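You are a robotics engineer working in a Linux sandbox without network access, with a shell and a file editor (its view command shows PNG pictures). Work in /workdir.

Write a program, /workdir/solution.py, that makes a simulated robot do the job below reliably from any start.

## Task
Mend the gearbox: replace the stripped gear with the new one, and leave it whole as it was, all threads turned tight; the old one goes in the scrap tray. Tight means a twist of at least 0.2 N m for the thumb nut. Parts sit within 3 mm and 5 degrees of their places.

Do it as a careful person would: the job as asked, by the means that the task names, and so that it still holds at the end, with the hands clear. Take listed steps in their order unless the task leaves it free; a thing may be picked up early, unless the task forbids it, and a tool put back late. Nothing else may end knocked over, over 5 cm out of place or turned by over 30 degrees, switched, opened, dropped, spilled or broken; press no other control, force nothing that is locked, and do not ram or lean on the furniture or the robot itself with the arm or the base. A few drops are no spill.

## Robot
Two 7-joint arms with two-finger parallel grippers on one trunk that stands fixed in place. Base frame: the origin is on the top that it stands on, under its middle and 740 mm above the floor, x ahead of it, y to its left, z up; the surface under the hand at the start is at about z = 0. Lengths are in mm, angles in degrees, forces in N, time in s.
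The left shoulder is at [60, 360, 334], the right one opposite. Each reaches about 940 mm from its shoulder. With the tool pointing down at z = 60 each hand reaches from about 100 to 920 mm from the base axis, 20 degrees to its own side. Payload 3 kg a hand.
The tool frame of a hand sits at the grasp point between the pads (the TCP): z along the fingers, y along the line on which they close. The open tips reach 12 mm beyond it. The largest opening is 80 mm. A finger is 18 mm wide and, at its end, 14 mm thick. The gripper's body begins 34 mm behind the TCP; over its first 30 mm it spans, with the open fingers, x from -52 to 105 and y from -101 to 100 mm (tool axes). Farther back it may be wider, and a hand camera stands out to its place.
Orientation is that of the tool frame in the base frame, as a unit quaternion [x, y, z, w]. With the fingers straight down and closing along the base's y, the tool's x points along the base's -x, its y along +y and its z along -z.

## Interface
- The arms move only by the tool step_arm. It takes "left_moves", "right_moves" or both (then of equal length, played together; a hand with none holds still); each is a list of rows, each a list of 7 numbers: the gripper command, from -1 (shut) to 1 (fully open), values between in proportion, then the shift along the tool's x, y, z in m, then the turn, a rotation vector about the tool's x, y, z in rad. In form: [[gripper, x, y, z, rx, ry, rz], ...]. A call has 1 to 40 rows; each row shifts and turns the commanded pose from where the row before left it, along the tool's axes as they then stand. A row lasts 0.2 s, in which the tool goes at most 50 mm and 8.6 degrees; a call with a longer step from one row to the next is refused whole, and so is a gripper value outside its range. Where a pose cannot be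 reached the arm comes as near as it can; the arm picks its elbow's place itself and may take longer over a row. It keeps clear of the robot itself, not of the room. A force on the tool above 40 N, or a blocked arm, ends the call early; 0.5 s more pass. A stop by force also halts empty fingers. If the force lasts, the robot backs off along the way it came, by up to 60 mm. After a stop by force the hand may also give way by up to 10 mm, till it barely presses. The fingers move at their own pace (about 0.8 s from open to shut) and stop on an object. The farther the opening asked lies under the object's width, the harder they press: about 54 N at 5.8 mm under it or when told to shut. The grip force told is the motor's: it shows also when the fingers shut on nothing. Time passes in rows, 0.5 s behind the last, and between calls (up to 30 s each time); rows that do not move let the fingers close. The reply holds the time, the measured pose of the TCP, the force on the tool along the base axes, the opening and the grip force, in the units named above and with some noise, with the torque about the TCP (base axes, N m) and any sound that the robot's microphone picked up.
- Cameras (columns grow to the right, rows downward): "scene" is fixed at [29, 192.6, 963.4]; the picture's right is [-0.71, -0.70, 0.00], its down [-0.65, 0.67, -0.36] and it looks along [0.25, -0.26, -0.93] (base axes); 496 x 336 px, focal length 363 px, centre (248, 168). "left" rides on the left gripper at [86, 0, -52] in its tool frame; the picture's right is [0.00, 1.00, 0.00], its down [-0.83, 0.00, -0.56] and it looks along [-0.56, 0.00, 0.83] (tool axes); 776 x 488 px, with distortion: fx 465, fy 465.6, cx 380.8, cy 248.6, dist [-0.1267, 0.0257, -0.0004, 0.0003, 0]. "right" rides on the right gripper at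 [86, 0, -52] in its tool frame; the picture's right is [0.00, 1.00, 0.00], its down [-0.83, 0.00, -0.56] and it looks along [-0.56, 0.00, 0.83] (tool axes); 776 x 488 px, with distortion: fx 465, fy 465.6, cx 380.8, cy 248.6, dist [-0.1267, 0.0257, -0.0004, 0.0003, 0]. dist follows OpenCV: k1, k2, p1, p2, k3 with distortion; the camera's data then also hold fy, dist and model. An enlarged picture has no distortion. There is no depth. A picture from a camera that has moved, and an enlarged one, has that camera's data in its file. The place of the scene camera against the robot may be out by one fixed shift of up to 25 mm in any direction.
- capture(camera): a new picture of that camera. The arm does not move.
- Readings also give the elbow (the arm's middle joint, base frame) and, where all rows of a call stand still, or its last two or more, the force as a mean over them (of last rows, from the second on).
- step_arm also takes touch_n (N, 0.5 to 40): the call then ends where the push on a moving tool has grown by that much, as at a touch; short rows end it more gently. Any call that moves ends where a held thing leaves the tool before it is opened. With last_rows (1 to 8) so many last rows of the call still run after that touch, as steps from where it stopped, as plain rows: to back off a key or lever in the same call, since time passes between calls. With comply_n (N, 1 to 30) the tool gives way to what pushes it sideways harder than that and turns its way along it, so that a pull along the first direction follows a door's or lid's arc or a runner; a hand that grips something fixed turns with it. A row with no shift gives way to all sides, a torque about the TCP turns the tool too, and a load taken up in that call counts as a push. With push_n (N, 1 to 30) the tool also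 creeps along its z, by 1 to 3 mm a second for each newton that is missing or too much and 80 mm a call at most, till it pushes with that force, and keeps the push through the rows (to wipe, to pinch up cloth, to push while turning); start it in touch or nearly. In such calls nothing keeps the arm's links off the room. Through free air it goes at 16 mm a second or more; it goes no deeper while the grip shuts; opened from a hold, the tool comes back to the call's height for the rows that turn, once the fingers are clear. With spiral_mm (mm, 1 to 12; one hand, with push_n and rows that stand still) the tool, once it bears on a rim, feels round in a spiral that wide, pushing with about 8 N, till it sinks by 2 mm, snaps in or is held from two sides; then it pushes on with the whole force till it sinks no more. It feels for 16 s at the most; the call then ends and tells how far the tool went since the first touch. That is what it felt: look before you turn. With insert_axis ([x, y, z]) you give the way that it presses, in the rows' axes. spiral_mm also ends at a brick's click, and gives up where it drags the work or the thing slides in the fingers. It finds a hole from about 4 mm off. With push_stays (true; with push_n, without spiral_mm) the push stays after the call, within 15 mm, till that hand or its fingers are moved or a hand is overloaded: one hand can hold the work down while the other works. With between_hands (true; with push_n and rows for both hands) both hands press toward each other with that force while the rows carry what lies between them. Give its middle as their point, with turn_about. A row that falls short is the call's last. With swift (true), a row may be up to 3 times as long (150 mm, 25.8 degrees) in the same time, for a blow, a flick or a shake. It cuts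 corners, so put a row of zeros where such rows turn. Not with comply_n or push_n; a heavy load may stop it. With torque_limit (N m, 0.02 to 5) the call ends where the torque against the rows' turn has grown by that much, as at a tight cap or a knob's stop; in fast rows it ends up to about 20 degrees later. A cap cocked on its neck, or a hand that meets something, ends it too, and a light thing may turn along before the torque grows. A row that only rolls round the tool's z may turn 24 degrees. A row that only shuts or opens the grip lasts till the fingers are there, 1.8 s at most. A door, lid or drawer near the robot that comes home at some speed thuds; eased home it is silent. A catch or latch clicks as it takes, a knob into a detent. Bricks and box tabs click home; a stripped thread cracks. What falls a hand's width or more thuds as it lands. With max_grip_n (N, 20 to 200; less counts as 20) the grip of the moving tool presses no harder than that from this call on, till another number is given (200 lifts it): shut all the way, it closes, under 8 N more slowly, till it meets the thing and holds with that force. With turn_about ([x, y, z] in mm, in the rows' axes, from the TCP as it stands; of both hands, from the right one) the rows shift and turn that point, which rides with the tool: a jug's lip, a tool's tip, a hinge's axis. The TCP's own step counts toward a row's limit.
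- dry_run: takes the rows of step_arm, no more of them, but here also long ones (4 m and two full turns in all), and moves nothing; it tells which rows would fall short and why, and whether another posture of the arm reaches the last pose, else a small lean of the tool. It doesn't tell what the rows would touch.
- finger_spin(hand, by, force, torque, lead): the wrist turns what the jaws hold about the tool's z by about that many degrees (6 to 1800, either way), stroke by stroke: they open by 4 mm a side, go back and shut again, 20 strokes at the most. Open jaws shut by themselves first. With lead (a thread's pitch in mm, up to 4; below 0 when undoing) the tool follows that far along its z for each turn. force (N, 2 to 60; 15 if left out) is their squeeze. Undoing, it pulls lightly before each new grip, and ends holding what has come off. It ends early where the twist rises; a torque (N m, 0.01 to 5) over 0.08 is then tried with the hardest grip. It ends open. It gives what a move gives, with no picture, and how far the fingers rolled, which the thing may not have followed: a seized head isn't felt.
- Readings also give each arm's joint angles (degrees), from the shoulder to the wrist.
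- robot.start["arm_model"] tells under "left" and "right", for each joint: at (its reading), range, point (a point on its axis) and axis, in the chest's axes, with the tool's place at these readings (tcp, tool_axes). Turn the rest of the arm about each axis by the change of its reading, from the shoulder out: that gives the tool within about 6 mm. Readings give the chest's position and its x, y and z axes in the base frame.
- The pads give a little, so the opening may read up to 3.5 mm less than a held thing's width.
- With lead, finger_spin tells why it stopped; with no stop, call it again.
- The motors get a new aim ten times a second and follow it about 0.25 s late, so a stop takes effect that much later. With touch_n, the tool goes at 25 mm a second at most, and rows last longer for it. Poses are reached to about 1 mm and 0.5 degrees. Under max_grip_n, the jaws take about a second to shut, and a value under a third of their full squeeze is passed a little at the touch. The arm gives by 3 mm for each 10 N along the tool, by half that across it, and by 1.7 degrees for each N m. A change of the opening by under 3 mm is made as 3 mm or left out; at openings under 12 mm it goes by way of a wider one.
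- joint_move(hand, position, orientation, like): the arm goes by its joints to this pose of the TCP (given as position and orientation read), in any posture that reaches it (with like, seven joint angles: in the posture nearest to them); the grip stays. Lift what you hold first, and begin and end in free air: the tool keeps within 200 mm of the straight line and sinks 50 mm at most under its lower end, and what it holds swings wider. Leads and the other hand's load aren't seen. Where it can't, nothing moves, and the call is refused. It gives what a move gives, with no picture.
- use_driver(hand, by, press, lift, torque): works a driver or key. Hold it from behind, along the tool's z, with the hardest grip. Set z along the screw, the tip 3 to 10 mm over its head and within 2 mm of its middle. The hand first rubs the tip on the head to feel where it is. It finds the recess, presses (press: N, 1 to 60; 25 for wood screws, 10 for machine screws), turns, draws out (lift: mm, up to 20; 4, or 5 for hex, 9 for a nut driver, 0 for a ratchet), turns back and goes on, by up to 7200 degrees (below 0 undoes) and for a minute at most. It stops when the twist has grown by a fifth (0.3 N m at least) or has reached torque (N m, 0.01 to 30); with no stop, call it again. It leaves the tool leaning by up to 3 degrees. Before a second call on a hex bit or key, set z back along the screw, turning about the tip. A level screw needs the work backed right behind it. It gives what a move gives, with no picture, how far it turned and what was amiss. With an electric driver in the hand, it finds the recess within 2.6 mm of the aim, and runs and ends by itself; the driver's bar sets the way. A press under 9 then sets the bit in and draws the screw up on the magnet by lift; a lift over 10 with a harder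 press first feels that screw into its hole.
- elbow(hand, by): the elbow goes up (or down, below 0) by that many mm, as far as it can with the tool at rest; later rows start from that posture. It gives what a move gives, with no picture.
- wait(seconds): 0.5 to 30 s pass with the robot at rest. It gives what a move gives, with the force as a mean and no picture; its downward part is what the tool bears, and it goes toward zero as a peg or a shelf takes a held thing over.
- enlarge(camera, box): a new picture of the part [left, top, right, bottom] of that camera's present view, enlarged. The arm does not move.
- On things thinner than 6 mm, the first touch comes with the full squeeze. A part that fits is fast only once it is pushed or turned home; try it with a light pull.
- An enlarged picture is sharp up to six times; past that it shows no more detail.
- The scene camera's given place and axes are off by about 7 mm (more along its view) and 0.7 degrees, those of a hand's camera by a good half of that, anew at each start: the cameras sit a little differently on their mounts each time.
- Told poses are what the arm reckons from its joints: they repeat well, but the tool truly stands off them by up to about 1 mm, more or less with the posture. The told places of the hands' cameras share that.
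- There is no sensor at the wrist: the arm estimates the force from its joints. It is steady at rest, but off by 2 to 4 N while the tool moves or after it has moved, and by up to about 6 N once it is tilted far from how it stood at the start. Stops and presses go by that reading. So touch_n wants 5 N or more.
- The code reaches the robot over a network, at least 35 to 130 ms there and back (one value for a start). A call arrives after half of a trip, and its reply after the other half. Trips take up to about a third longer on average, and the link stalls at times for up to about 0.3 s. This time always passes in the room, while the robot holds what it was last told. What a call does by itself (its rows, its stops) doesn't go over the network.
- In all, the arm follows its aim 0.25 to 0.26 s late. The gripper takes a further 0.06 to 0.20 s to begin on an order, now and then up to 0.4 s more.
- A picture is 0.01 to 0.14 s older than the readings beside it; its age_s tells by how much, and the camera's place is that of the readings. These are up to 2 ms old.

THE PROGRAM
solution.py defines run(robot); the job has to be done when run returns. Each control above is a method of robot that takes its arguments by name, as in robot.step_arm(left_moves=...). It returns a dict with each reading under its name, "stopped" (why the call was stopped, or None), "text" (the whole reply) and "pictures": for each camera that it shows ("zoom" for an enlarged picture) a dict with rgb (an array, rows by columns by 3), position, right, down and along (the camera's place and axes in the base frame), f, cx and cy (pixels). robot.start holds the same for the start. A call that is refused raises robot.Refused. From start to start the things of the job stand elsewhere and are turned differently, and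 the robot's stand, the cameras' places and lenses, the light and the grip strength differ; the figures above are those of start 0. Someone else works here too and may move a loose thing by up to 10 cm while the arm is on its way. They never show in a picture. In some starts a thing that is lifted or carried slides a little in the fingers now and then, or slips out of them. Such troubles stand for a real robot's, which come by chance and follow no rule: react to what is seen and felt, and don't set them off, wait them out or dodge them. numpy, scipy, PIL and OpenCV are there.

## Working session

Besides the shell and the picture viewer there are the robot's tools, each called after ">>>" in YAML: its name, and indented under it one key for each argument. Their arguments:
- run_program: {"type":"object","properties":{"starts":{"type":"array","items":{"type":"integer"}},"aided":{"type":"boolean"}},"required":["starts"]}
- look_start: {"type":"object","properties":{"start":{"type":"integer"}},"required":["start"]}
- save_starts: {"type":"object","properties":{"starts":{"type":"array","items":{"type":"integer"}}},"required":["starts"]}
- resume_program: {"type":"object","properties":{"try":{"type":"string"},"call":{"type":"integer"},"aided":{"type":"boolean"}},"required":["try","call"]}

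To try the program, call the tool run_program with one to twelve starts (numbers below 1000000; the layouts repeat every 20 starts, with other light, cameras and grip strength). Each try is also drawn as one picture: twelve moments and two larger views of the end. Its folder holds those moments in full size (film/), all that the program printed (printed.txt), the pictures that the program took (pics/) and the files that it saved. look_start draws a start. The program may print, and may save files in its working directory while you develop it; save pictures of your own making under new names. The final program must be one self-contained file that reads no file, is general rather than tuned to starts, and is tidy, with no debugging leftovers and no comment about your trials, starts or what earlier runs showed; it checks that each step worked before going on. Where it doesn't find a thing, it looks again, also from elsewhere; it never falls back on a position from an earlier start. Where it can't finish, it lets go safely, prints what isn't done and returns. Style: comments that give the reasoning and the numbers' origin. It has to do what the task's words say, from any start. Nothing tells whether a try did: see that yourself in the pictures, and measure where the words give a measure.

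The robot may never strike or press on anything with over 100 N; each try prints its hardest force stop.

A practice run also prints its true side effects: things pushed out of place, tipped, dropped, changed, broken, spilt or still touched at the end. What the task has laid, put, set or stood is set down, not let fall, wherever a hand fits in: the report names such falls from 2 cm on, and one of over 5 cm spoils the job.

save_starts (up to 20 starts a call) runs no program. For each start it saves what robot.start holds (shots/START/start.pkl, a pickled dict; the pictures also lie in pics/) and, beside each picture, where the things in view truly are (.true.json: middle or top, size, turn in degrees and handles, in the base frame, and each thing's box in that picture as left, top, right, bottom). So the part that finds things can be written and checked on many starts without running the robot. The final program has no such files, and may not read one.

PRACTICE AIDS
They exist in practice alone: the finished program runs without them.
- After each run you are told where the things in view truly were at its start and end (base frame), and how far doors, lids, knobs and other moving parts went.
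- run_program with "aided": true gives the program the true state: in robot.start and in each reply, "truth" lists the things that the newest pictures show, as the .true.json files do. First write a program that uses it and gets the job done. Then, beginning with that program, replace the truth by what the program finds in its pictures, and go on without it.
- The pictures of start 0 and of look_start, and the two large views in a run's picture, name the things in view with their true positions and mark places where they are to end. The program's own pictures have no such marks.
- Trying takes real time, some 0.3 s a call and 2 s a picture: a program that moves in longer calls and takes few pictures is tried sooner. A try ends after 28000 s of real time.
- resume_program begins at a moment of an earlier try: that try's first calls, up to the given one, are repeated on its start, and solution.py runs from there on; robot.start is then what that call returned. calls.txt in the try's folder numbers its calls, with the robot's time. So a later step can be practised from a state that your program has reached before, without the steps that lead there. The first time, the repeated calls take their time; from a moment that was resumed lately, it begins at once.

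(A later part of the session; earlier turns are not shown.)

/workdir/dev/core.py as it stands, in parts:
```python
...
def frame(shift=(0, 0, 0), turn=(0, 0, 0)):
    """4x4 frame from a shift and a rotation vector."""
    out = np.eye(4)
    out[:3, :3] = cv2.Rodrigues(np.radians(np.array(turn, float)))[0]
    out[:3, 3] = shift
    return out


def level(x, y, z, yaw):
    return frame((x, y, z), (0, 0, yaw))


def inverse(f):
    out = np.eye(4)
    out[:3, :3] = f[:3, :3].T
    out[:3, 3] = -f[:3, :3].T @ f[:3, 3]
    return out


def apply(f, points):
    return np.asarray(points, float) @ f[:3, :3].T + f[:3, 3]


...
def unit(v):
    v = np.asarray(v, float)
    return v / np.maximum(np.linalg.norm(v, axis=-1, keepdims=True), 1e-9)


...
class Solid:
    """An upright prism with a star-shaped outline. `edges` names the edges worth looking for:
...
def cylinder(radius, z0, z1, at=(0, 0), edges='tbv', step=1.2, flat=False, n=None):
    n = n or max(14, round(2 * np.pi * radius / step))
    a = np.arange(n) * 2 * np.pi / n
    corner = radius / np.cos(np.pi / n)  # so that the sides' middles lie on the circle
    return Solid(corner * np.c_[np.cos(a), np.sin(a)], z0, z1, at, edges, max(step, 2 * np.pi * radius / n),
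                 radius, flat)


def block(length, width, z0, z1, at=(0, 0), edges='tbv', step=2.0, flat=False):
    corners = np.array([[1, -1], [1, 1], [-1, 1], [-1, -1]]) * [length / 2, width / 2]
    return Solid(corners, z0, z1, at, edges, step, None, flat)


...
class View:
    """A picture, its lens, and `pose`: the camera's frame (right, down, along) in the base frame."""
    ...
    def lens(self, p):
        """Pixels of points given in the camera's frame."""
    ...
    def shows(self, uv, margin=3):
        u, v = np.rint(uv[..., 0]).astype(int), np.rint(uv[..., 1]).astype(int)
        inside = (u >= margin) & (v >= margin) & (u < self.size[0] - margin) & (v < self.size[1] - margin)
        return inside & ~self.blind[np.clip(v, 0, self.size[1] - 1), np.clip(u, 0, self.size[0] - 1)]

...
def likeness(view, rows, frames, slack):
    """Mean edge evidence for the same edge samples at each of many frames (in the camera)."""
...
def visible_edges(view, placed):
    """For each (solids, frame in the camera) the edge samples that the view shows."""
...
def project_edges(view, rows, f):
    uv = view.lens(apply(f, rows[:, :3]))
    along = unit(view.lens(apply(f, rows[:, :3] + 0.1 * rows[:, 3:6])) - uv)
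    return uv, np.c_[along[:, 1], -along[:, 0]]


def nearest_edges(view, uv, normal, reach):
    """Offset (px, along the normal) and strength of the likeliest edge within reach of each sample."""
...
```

```bash
cd /workdir/dev; cat >> core.py <<'E'


def fit(sightings, guess, spread, reaches=(5, 3, 2, 1.5), start=None):
    """Move a model until its edges lie on those of the pictures.

    A sighting is (view, layout); layout(x) lists (solids, frame in the camera). x is held to `guess`
    by `spread` (one standard deviation each). Returns x and, for each sighting and body, the number
    of edge samples in view and the share of them that found an edge within 1 px."""
    guess, spread = np.array(guess, float), np.array(spread, float)
    x = guess.copy() if start is None else np.array(start, float)
    for reach in (*reaches, None):
        matches, support = [], []
        for view, layout in sightings:
            placed, found, shares = layout(x), [], []
            for rows, (_, f) in zip(visible_edges(view, placed), placed):
                uv, normal = project_edges(view, rows, f)
                offset, strength = nearest_edges(view, uv, normal, reach or 1.5)
                found.append((rows[:, :3], uv + offset[:, None] * normal, normal, strength / (strength + 4)))
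                shares.append((len(rows), np.mean((np.abs(offset) < 1) & (strength > 1.5)) if len(rows) else 0))
            matches.append(found)
            support.append(shares)
        if reach is None:
            return x, support

        def misses(y):
            return np.concatenate([((view.lens(apply(f, p)) - q) * n).sum(1)
                                   for (view, layout), found in zip(sightings, matches)
                                   for (_, f), (p, q, n, _) in zip(layout(y), found)])

        trust = np.concatenate([w for found in matches for *_, w in found]) ** 2
        miss, step = misses(x), np.zeros(len(x))
        slope = np.array([(misses(x + 0.01 * e) - miss) / 0.01 for e in np.eye(len(x))]).T
        for _ in range(6):
            weight = trust / (1 + ((miss + slope @ step) / (0.35 * reach)) ** 2)
            step = -np.linalg.solve(slope.T @ (slope * weight[:, None]) + np.diag(spread ** -2),
                                    slope.T @ (weight * miss) + (x - guess) / spread ** 2)
        x = x + step


# ---------------------------------------------------------------- the gearbox's parts
# Sizes were measured in enlarged pictures. The box's frame: origin on the table under its middle,
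# x along the row of shafts toward the green gear. A loose part's frame: origin at its underside.

MODULE = 2.5
PLATE_TOP, POST_TOP, STUD_TOP, SHAFT_TOP, HUB_TOP = 27.6, 60.0, 77.0, 64.0, 59.0
STUDS = (-102.0, 102.0)
SHAFT = {'red': -62.5, 'double': -22.5, 'blue': 17.5, 'green': 62.5}
SEAT = {'red': 29.0, 'double': 29.0, 'blue': 39.0, 'green': 39.0}
PITCH = {'red': 360 / 12, 'double': 360 / 10, 'blue': 360 / 22, 'green': 360 / 14}


def wheel(teeth, z0, z1, turn=0.0, missing=()):
    """A spur wheel, first tooth at `turn`; a flank runs straight from root to pitch circle to tip."""
    r = MODULE * teeth / 2
    flank = np.array([(r - 3.1, 1.7), (r, 1.8), (r + 2.25, 0.7)])
    tooth = np.vstack([flank * [1, -1], flank[::-1]])
    outline = [tooth @ level(0, 0, 0, turn + 360 * k / teeth)[:2, :2].T for k in range(teeth)]
    return Solid(np.vstack(outline), z0, z1, edges='tb', step=2.5)


def bore(radius, z, at=(0, 0)):
    return cylinder(radius, z - 0.1, z, at, 't', flat=True)


GEARS = {
    'red': [wheel(12, 0, 8), cylinder(9, 8, 30)],
    'double': [wheel(20, 0, 8, 9), wheel(10, 8, 19), cylinder(9, 19, 30)],
    'blue': [wheel(22, 0, 8), cylinder(9, 8, 20)],
    'green': [wheel(14, 0, 8), cylinder(9, 8, 20)],
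}
NUT = [cylinder(12.5, 5.2, 14), bore(3.3, 14)]
HANDLE = [block(21.7, 11.9, 5, 19, (-2.4, 0), step=1.2)]
BASE = ([block(235.7, 90, 0, PLATE_TOP, edges='t', step=3)]
        + [bore(3.25, 28.3, (u, v)) for u in (-108, 0, 108) for v in (-38, 38)]
        + [cylinder(6.9, PLATE_TOP, POST_TOP, (u, 0), step=1.5) for u in STUDS]
        + [cylinder(2, 60, SHAFT_TOP, (u, 0), 't') for u in SHAFT.values()])
E
cat > he.py <<'E'
from core import *
import pickle,itertools
from scipy.optimize import least_squares
np.set_printoptions(suppress=True,precision=2,linewidth=200)
def load(f):
    d=pickle.load(open(f,'rb')); v=View(d['pic']); v.d=d; return v
def draw(v,placed,scale=1,col=(0,255,0)):
    im=cv2.resize(v.rgb[:,:,::-1].copy(),None,fx=scale,fy=scale,interpolation=cv2.INTER_CUBIC)
    for (s,f),rows in zip(placed,visible_edges(v,placed)):
        uv,n=project_edges(v,rows,f)
        for p in (uv+.5)*scale-.5: cv2.circle(im,tuple(np.rint(p*8).astype(int)),8,col,-1,cv2.LINE_AA,3)
    return im
def tool(v):
    h=v.d['hand']; r=v.d['read']; T=np.eye(4); T[:3,:3]=Rotation.from_quat(r[h+'_orientation']).as_matrix(); T[:3,3]=r[h+'_position']; return T
def x6(f): return np.r_[f[:3,3],np.degrees(cv2.Rodrigues(f[:3,:3])[0].ravel())]
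PH0=dict(red=0,double=0,blue=180/22,green=0)
def whole(G): return [(BASE,G)]+[(GEARS[k],G@level(SHAFT[k],0,SEAT[k],PH0[k])) for k in GEARS]+[(NUT,G@level(u,0,65,0)) for u in STUDS]+[(HANDLE,G@level(0,0,60,0))]
if __name__=='__main__':
  out={}
  for h in('right','left'):
    V=[load(f'/workdir/runs/009_start0/x_{h}{i}.pkl') for i in range(9)]; G=[]
    M=[x6(inverse(tool(v))@v.told) for v in V]; print('told mount',np.mean(M,0),np.std(M,0)); M0=frame(np.mean(M,0)[:3],np.mean(M,0)[3:])
    for v in V:
        v.blind[355:]=True
        G0=inverse(v.pose)@level(291,16,0,-96.6); pl=whole(G0)
        rows=np.vstack([(r.reshape(-1,4,3)@(inverse(G0)@f)[:3,:3].T+np.r_[[(inverse(G0)@f)[:3,3]],np.zeros((3,3))]).reshape(-1,12) for r,(s,f) in zip(visible_edges(v,pl),pl)])[::4]
        c=list(itertools.product(np.arange(-9,9,.7),np.arange(-9,9,.7),np.arange(-6,6.1,3)))
        t=c[likeness(v,rows,[frame(t)@G0 for t in c],2).argmax()]; G1=frame(t)@G0
        x,s=fit([(v,lambda x:whole(G1@frame(x[:3],x[3:])))],np.zeros(6),[9]*6,(5,3,3,2,2,1.5))
        G.append(G1@frame(x[:3],x[3:])); v.s=s
    def res(p):
        X=frame(p[:3],p[3:6]); W=frame((p[6],p[7],p[8]),(p[10],p[11],0))@level(0,0,0,p[9])
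        return np.array([x6(inverse(W)@v.told@X@g)*[1,1,1,2,2,2] for v,g in zip(V,G)])
    r=least_squares(lambda p:res(p).ravel(),np.r_[np.zeros(6),291,16,0,-97,0,0]); print(h,r.x); print(np.c_[res(r.x)/[1,1,1,2,2,2],[v.s[0][0][1] for v in V],[v.s[0][3][1] for v in V]])
    out[h]=M0@frame(r.x[:3],r.x[3:6]); print(x6(out[h]))
  pickle.dump(out,open('mount0.pkl','wb'))
E
time python3 he.py
```

```text
told mount [ 86.59   0.02 -52.51 -26.72 -26.83  87.12] [0.21 0.26 0.11 0.08 0.07 0.03]
right [  2.28   3.28  -3.1   -0.51  -0.44  -0.31 289.69  16.14   0.39 -96.41  -0.37   0.26]
[[ 0.09 -0.05 -0.11 -0.14 -0.02 -0.06  0.94  0.73]
 [-0.05 -0.18  0.1  -0.1  -0.09 -0.08  0.88  0.71]
 [-0.62 -0.05 -0.88 -0.36  0.45  0.04  0.83  0.79]
 [ 0.35  0.34  0.4   0.33 -0.12  0.19  0.79  0.76]
 [-0.05 -0.07 -0.08  0.05 -0.09  0.25  0.81  0.75]
 [ 0.07  0.16  0.11  0.22 -0.06  0.07  0.88  0.79]
 [ 0.2  -0.05  0.17  0.11 -0.04 -0.21  0.79  0.87]
 [ 0.04  0.12 -0.02 -0.09 -0.05 -0.16  0.76  0.78]
 [-0.03 -0.23  0.31 -0.03  0.01 -0.03  0.88  0.85]]
[ 85.61   2.31 -56.91 -26.7  -27.62  86.86]
told mount [ 86.32   0.31 -51.55 -26.78 -26.85  87.1 ] [0.52 0.48 0.23 0.06 0.08 0.05]
left [ -0.23  -1.15   3.46  -0.76  -0.25   0.03 291.43  17.14  -0.69 -96.64  -0.28   0.25]
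[[-0.17 -0.23  0.24 -0.22 -0.01 -0.04  0.85  0.83]
 [-0.07  0.09 -0.1   0.   -0.03 -0.12  0.84  0.73]
 [-0.02 -0.24 -0.25 -0.33  0.19  0.09  0.93  0.62]
 [-0.01 -0.12 -0.31 -0.02 -0.08  0.17  0.81  0.66]
 [ 0.06  0.24 -0.04  0.09 -0.18  0.25  0.73  0.73]
 [ 0.1   0.24 -0.    0.24 -0.01  0.04  0.86  0.76]
 [ 0.03  0.14  0.02  0.12  0.08 -0.18  0.79  0.84]
 [ 0.07 -0.07  0.02  0.03  0.03 -0.12  0.76  0.75]
 [ 0.02 -0.04  0.41  0.08  0.   -0.1   0.84  0.83]]
[ 85.32   0.08 -48.04 -27.2  -27.63  87.06]
real	0m6.449s
user	0m6.219s
sys	0m0.403s
```

```bash
cd /workdir/dev; cat > t1.py <<'E'
from he import *
for h in('right','left'):
    V=[load(f'/workdir/runs/009_start0/x_{h}{i}.pkl') for i in range(9)]
    A=np.vstack([np.hstack([tool(v)[:3,:3],np.eye(3)]) for v in V]); b=np.concatenate([v.told[:3,3]-tool(v)[:3,3] for v in V])
    x=np.linalg.lstsq(A,b,rcond=None)[0]; print(h,x,(A@x-b).std())
V=[load(f'/workdir/runs/009_start0/x_{k}.pkl') for k in('rightfz40','leftfz40','rightfz15','leftfz80')]
ims=[]
for v in V:
    print(v.size,v.focal,v.d['read'][v.d['hand']+'_width'])
    im=(255*(v.rgb/255.)**.6).astype('uint8')[:,:,::-1]; ims.append(cv2.resize(im,None,fx=1552/im.shape[1],fy=1552/im.shape[1],interpolation=cv2.INTER_CUBIC))
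cv2.imwrite('v.png',np.vstack(ims[:2]))
E
python3 t1.py
```

```text
right [ 86.44   0.03 -52.36  -0.31  -0.09   0.16] 0.11150577169623495
left [ 86.4   -0.05 -51.68   0.35   0.72  -0.14] 0.11734213380090086
(776, 487) [746.8 746.8] 39.9
(776, 487) [746.8 746.8] 39.9
(776, 487) [1031.6 1031.6] 15.0
(776, 487) [507.4 507.4] 80.1
```

View /workdir/dev/v.png

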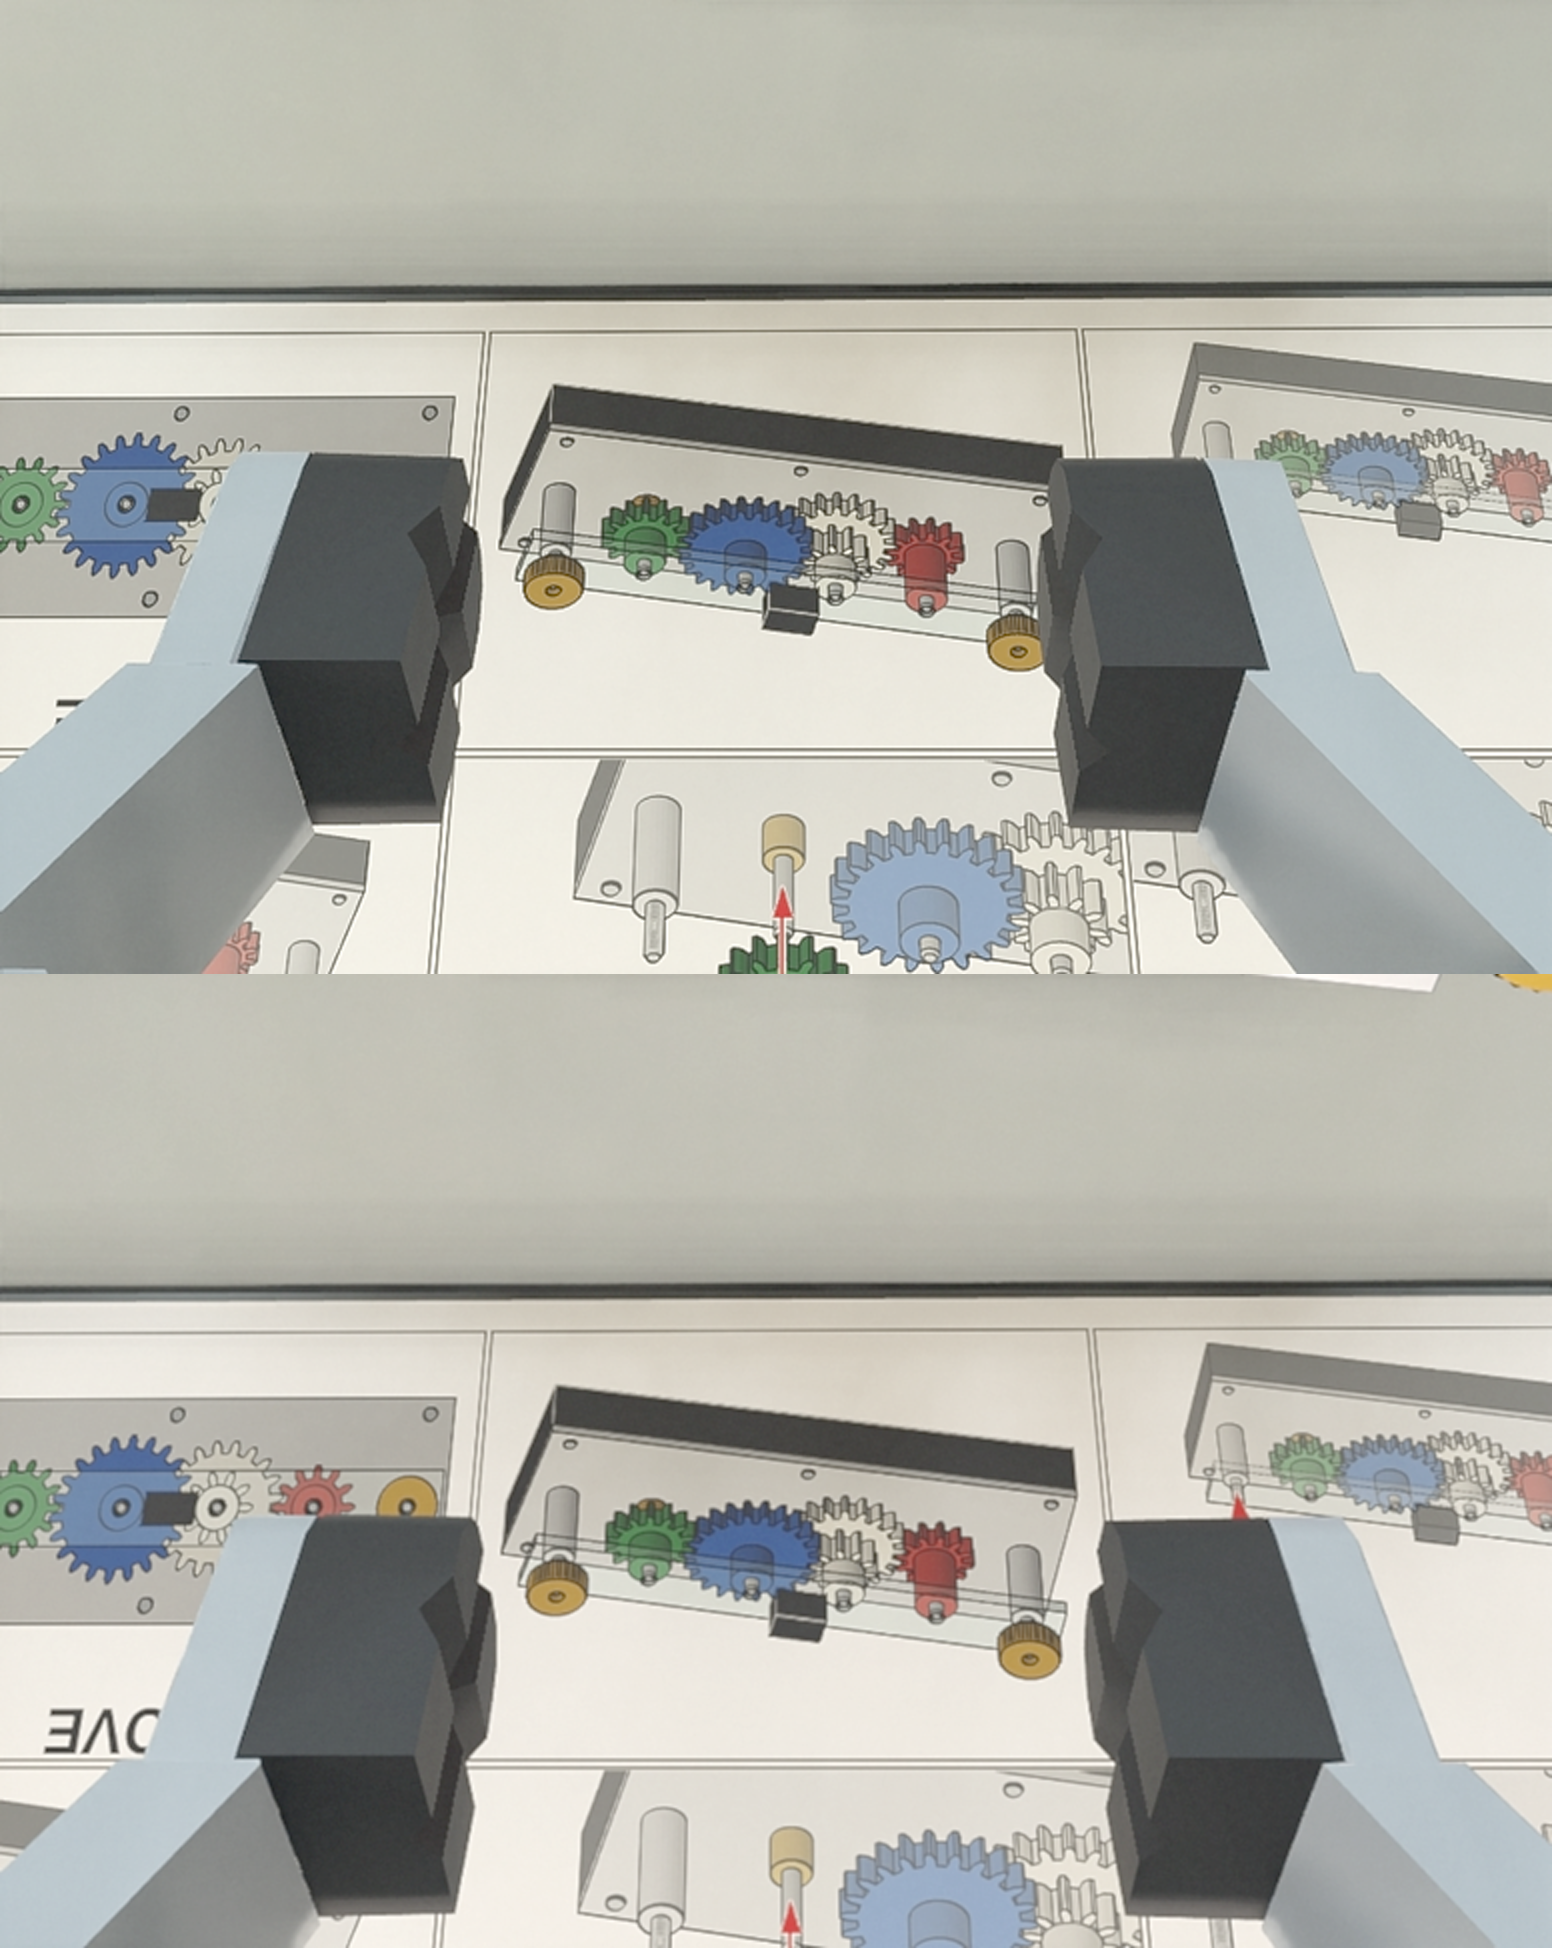

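```bash
cd /workdir/dev; cat > t2.py <<'E'
from he import *
M=pickle.load(open('mount0.pkl','rb'))
P={'right':dict(Atip=[(310,454),(1204,459)],Atop=[(238,661),(1268,669)],Dfront=[(259,661),(1245,669)],Dback=[(314,823),(1198,832)],Ein=[(440,822),(1074,827)],Cin=[(402,660),(1100,666)],Ftip=[(230,453),(1281,461)],Ftop=[(151,662),(1355,673)],step=[(127,664),(1378,674)],tipin=[(462,458),(1055,459)]),
'left':dict(Atip=[(314,1516),(1268,1519)],Atop=[(236,1757),(1343,1761)],Dfront=[(260,1758),(1320,1762)],Dback=[(318,1912),(1262,1919)],Ein=[(458,1914),(1126,1915)],Cin=[(415,1756),(1168,1758)],Ftip=[(232,1520),(1348,1521)],Ftop=[(143,1759),(1439,1765)],step=[(118,1760),(1463,1766)],tipin=[(476,1519),(1104,1521)])}
for h in P:
    v=load(f'/workdir/runs/009_start0/x_{h}fz40.pkl'); C=inverse(M[h])
    for k,pp in P[h].items():
        q=(np.array(pp,float)-[0,974*(h=='left')]+.5)/2-.5
        r=least_squares(lambda p:(v.lens(apply(C,[[p[0],-p[1]-19.95+p[3],p[2]],[p[0],p[1]+19.95+p[3],p[2]]]))-q).ravel(),[9,5,0,0.]) if 0 else least_squares(lambda p:(v.lens(apply(C,[[p[0],-p[1]-19.95,p[2]],[p[0],p[1]+19.95,p[2]]]))-q).ravel(),[9,5,0])
        print(h,k,r.x,r.fun)
E
python3 t2.py
```

```text
right Atip [9.32 9.15 8.5 ] [ 0.   -0.44 -0.    0.44]
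right Atop [ 5.62 10.72 -4.15] [ 0.   -0.27 -0.    0.27]
right Dfront [ 7.38  8.77 -5.31] [ 0.   -0.17 -0.    0.17]
right Dback [-13.22   9.63  -3.8 ] [-0.    0.09  0.   -0.09]
right Ein [-17.71   2.26  -1.18] [ 0.  -0.3 -0.   0.3]
right Cin [ 8.03  0.23 -5.61] [ 0.   -0.03 -0.    0.03]
right Ftip [13.28 12.47  5.06] [-0.    0.01  0.   -0.01]
right Ftop [ 6.66 15.38 -5.  ] [-0.    0.1   0.   -0.09]
right step [ 7.91 16.15 -5.91] [ 0.   -0.26 -0.    0.26]
right tipin [ 4.2   0.62 12.72] [ 0.01 -0.87 -0.01  0.87]
left Atip [-132404.83   50594.62  100669.04] [-1.19  0.52 -1.18 -0.52]
left Atop [-283430.03  108468.59  158852.59] [-0.22  0.51 -0.22 -0.51]
left Dfront [-148885.53   54533.57   83338.67] [-0.51  0.53 -0.51 -0.53]
left Dback [-189573.24   56829.46   86784.75] [-0.56  1.21 -0.55 -1.2 ]
left Ein [-461223.26   97878.91  211434.81] [-1.75 -0.14 -1.74  0.14]
left Cin [-219501.86   57201.82  123336.73] [-1.5   0.17 -1.5  -0.16]
left Ftip [-197881.84   88276.36  149876.39] [-0.54 -0.02 -0.54  0.02]
left Ftop [-619422.57  277042.19  345839.4 ] [-0.78  0.92 -0.77 -0.92]
left step [-153588.55   71265.39   85642.89] [-0.47  0.9  -0.46 -0.89]
left tipin [-133798.63   33593.97  101408.56] [-0.91  0.35 -0.9  -0.35]
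```

```bash
cd /workdir/dev; cat > t3.py <<'E'
from he import *
M=pickle.load(open('mount0.pkl','rb'))
class Lines:
    flat=True
    def __init__(s,segs,n=12):
        rows=[]
        for a,b in segs:
            a,b=np.array(a,float),np.array(b,float)
            rows+=[[*(a+t*(b-a)),*unit(b-a),0,0,0,0,0,0] for t in (np.arange(n)+.5)/n]
        s.rows=np.array(rows)
    def rows_from(s,eye): return s.rows
v=load('/workdir/runs/009_start0/x_rightfz40.pkl')
for k,q,x in [('Atip',(310,454),9),('Atop',(238,661),9),('Df',(259,661),9),('Db',(314,823),-9),('Ein',(440,822),-9),('Ftip',(230,453),9),('Ftop',(151,662),9),('step',(127,664),9),('so',(0,766),9),('si',(0,930),9),('sb',(168,973),-9)]:
    d=M['right'][:3,:3]@np.r_[((np.array(q)+.5)/2-.5-v.centre)/v.focal,1]; c=M['right'][:3,3]; print(k,c+d*(x-c[0])/d[0]+[0,19.95,0])
N=dict(xf=9.,xb=-9.,ya=9.3,zt=8.8,zc=-6.3,yd=8.2,yf=14.,dA=0.,dD=0.,xt=9.,dF=0.,xd=9.)
def segs(p,w):
    out=[]
    for s in(-1,1):
        y=lambda a:s*(w/2+a)
        out+=[((p['xf'],y(p['ya']+p['dA']),p['zc']+14),(p['xf'],y(p['ya']),p['zc']+.7)),
              ((p['xt'],y(2),p['zt']),(p['xt'],y(12.5),p['zt'])),
              ((p['xf'],y(1.5),p['zc']),(p['xf'],y(7.5),p['zc'])),
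              ((p['xd']-1,y(p['yd']),p['zc']),(p['xd']-17,y(p['yd']+p['dD']),p['zc'])),
              ((p['xb'],y(1.5),p['zc']),(p['xb'],y(7.5),p['zc'])),
              ((p['xf'],y(p['yf']+p['dF']),p['zc']+14),(p['xf'],y(p['yf']),p['zc']+.7))]
    return out
V=[load(f'/workdir/runs/009_start0/x_{h}{k}.pkl') for h in('right','left') for k in('fz80','fz40','fz15','f80','f40','f15')]
free=[k for k in N if k not in('xt','xd')]
p=dict(N); dm={h:np.zeros(6) for h in M}
for reach in(8,6,4,3,2,2):
    D=[]
    for v in V:
        h=v.d['hand']; w=v.d['read'][h+'_width']; C=inverse(M[h]@frame(dm[h][:3],dm[h][3:])); rows=Lines(segs(p,w)).rows
        uv,n=project_edges(v,rows,C); o,g=nearest_edges(v,uv,n,reach*v.focal[0]/465); D.append((uv+o[:,None]*n,n,g/(g+4)*v.shows(uv)))
    def res(x):
        q=dict(p); q.update(zip(free,x)); d={'right':x[-12:-6],'left':x[-6:]}; r=[]
        for v,(t,n,wt) in zip(V,D):
            h=v.d['hand']; C=inverse(M[h]@frame(d[h][:3],d[h][3:]))
            r.append(((v.lens(apply(C,Lines(segs(q,v.d['read'][h+'_width'])).rows[:,:3]))-t)*n).sum(1)*wt)
        return np.r_[np.concatenate(r),x[-12:]*np.tile([3,3,3,10,10,10],2)]
    r=least_squares(res,np.r_[[p[k] for k in free],dm['right'],dm['left']],loss='soft_l1',f_scale=.4)
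    p.update(zip(free,r.x)); dm={'right':r.x[-12:-6],'left':r.x[-6:]}
print({k:round(float(a),2) for k,a in p.items()},dm,np.median(np.abs(r.fun)))
print(np.abs(r.fun[:-12]).reshape(12,2,6,12).mean((0,1,3)), r.fun[:-12].reshape(12,2,6,12).mean((3)).reshape(12,-1))
ims=[draw(V[i],[([Lines(segs(p,V[i].d['read'][V[i].d['hand']+'_width']))],inverse(M[V[i].d['hand']]@frame(dm[V[i].d['hand']][:3],dm[V[i].d['hand']][3:])))],2)[400:] for i in(1,)]
cv2.imwrite('v.png',np.vstack(ims))
E
python3 t3.py
```

```text
Atip [ 9.   -9.26  8.7 ]
Atop [ 9.   -9.32 -6.41]
Df [ 9.   -8.11 -6.4 ]
Db [-9.   -8.27 -6.06]
Ein [-9.   -0.19 -5.91]
Ftip [  9.   -14.53   8.73]
Ftop [  9.   -14.27  -6.52]
step [  9.   -15.59  -6.66]
so [  9.   -20.17 -12.8 ]
si [  9.   -16.46 -21.2 ]
sb [ -9.   -14.52 -15.13]
{'xf': 9.5, 'xb': -7.48, 'ya': 9.39, 'zt': 11.66, 'zc': -4.09, 'yd': 8.2, 'yf': 14.33, 'dA': 0.09, 'dD': -0.13, 'xt': 9.0, 'dF': -0.0, 'xd': 9.0} {'right': array([-0.03, -0.08,  1.08,  1.  ,  0.05,  0.07]), 'left': array([-0.16,  0.14, -0.2 ,  0.89, -0.03, -0.07])} 0.19671270992645917
[0.29 0.43 0.11 0.24 0.2  0.38] [[-0.19  0.11  0.25  0.04  0.14 -0.23 -0.14  0.04 -0.14  0.03 -0.12  0.13]
 [ 0.15 -0.13  0.07  0.23 -0.07  0.05 -0.71  0.09  0.01 -0.29  0.15  0.09]
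 [-0.33 -0.49 -0.05 -0.37 -0.37  0.21 -0.44 -0.44  0.12  0.49  0.37 -0.06]
 [-0.16 -0.07  0.09  0.11  0.01 -0.18  0.11  0.07  0.01  0.13  0.03  0.3 ]
 [ 0.21 -0.05  0.11  0.3   0.13  0.26 -0.13  0.07 -0.06  0.1  -0.08  0.23]
 [ 0.09 -0.3  -0.02  0.02  0.17  0.43  0.16 -0.64  0.02  0.53 -0.12  0.02]
 [-0.11  0.26  0.04  0.29  0.3  -0.2   0.46 -0.08 -0.3  -0.26 -0.21  0.12]
 [ 0.53  0.26 -0.09  0.47 -0.03 -0.32 -0.03  0.12 -0.22 -0.71 -0.11 -0.68]
 [ 0.11  0.51 -0.   -0.34  0.   -0.43  0.34  0.3  -0.08  0.08  0.   -0.58]
 [-0.08  0.13 -0.11  0.2   0.   -0.17  0.7   0.2  -0.05 -0.05  0.    0.12]
 [ 0.36 -0.02 -0.03  0.1   0.   -0.26  0.37  0.14 -0.14 -0.01  0.   -0.25]
 [ 0.12  0.14 -0.09 -0.05  0.   -0.06  0.65  0.14 -0.11  0.17  0.   -0.01]]
```

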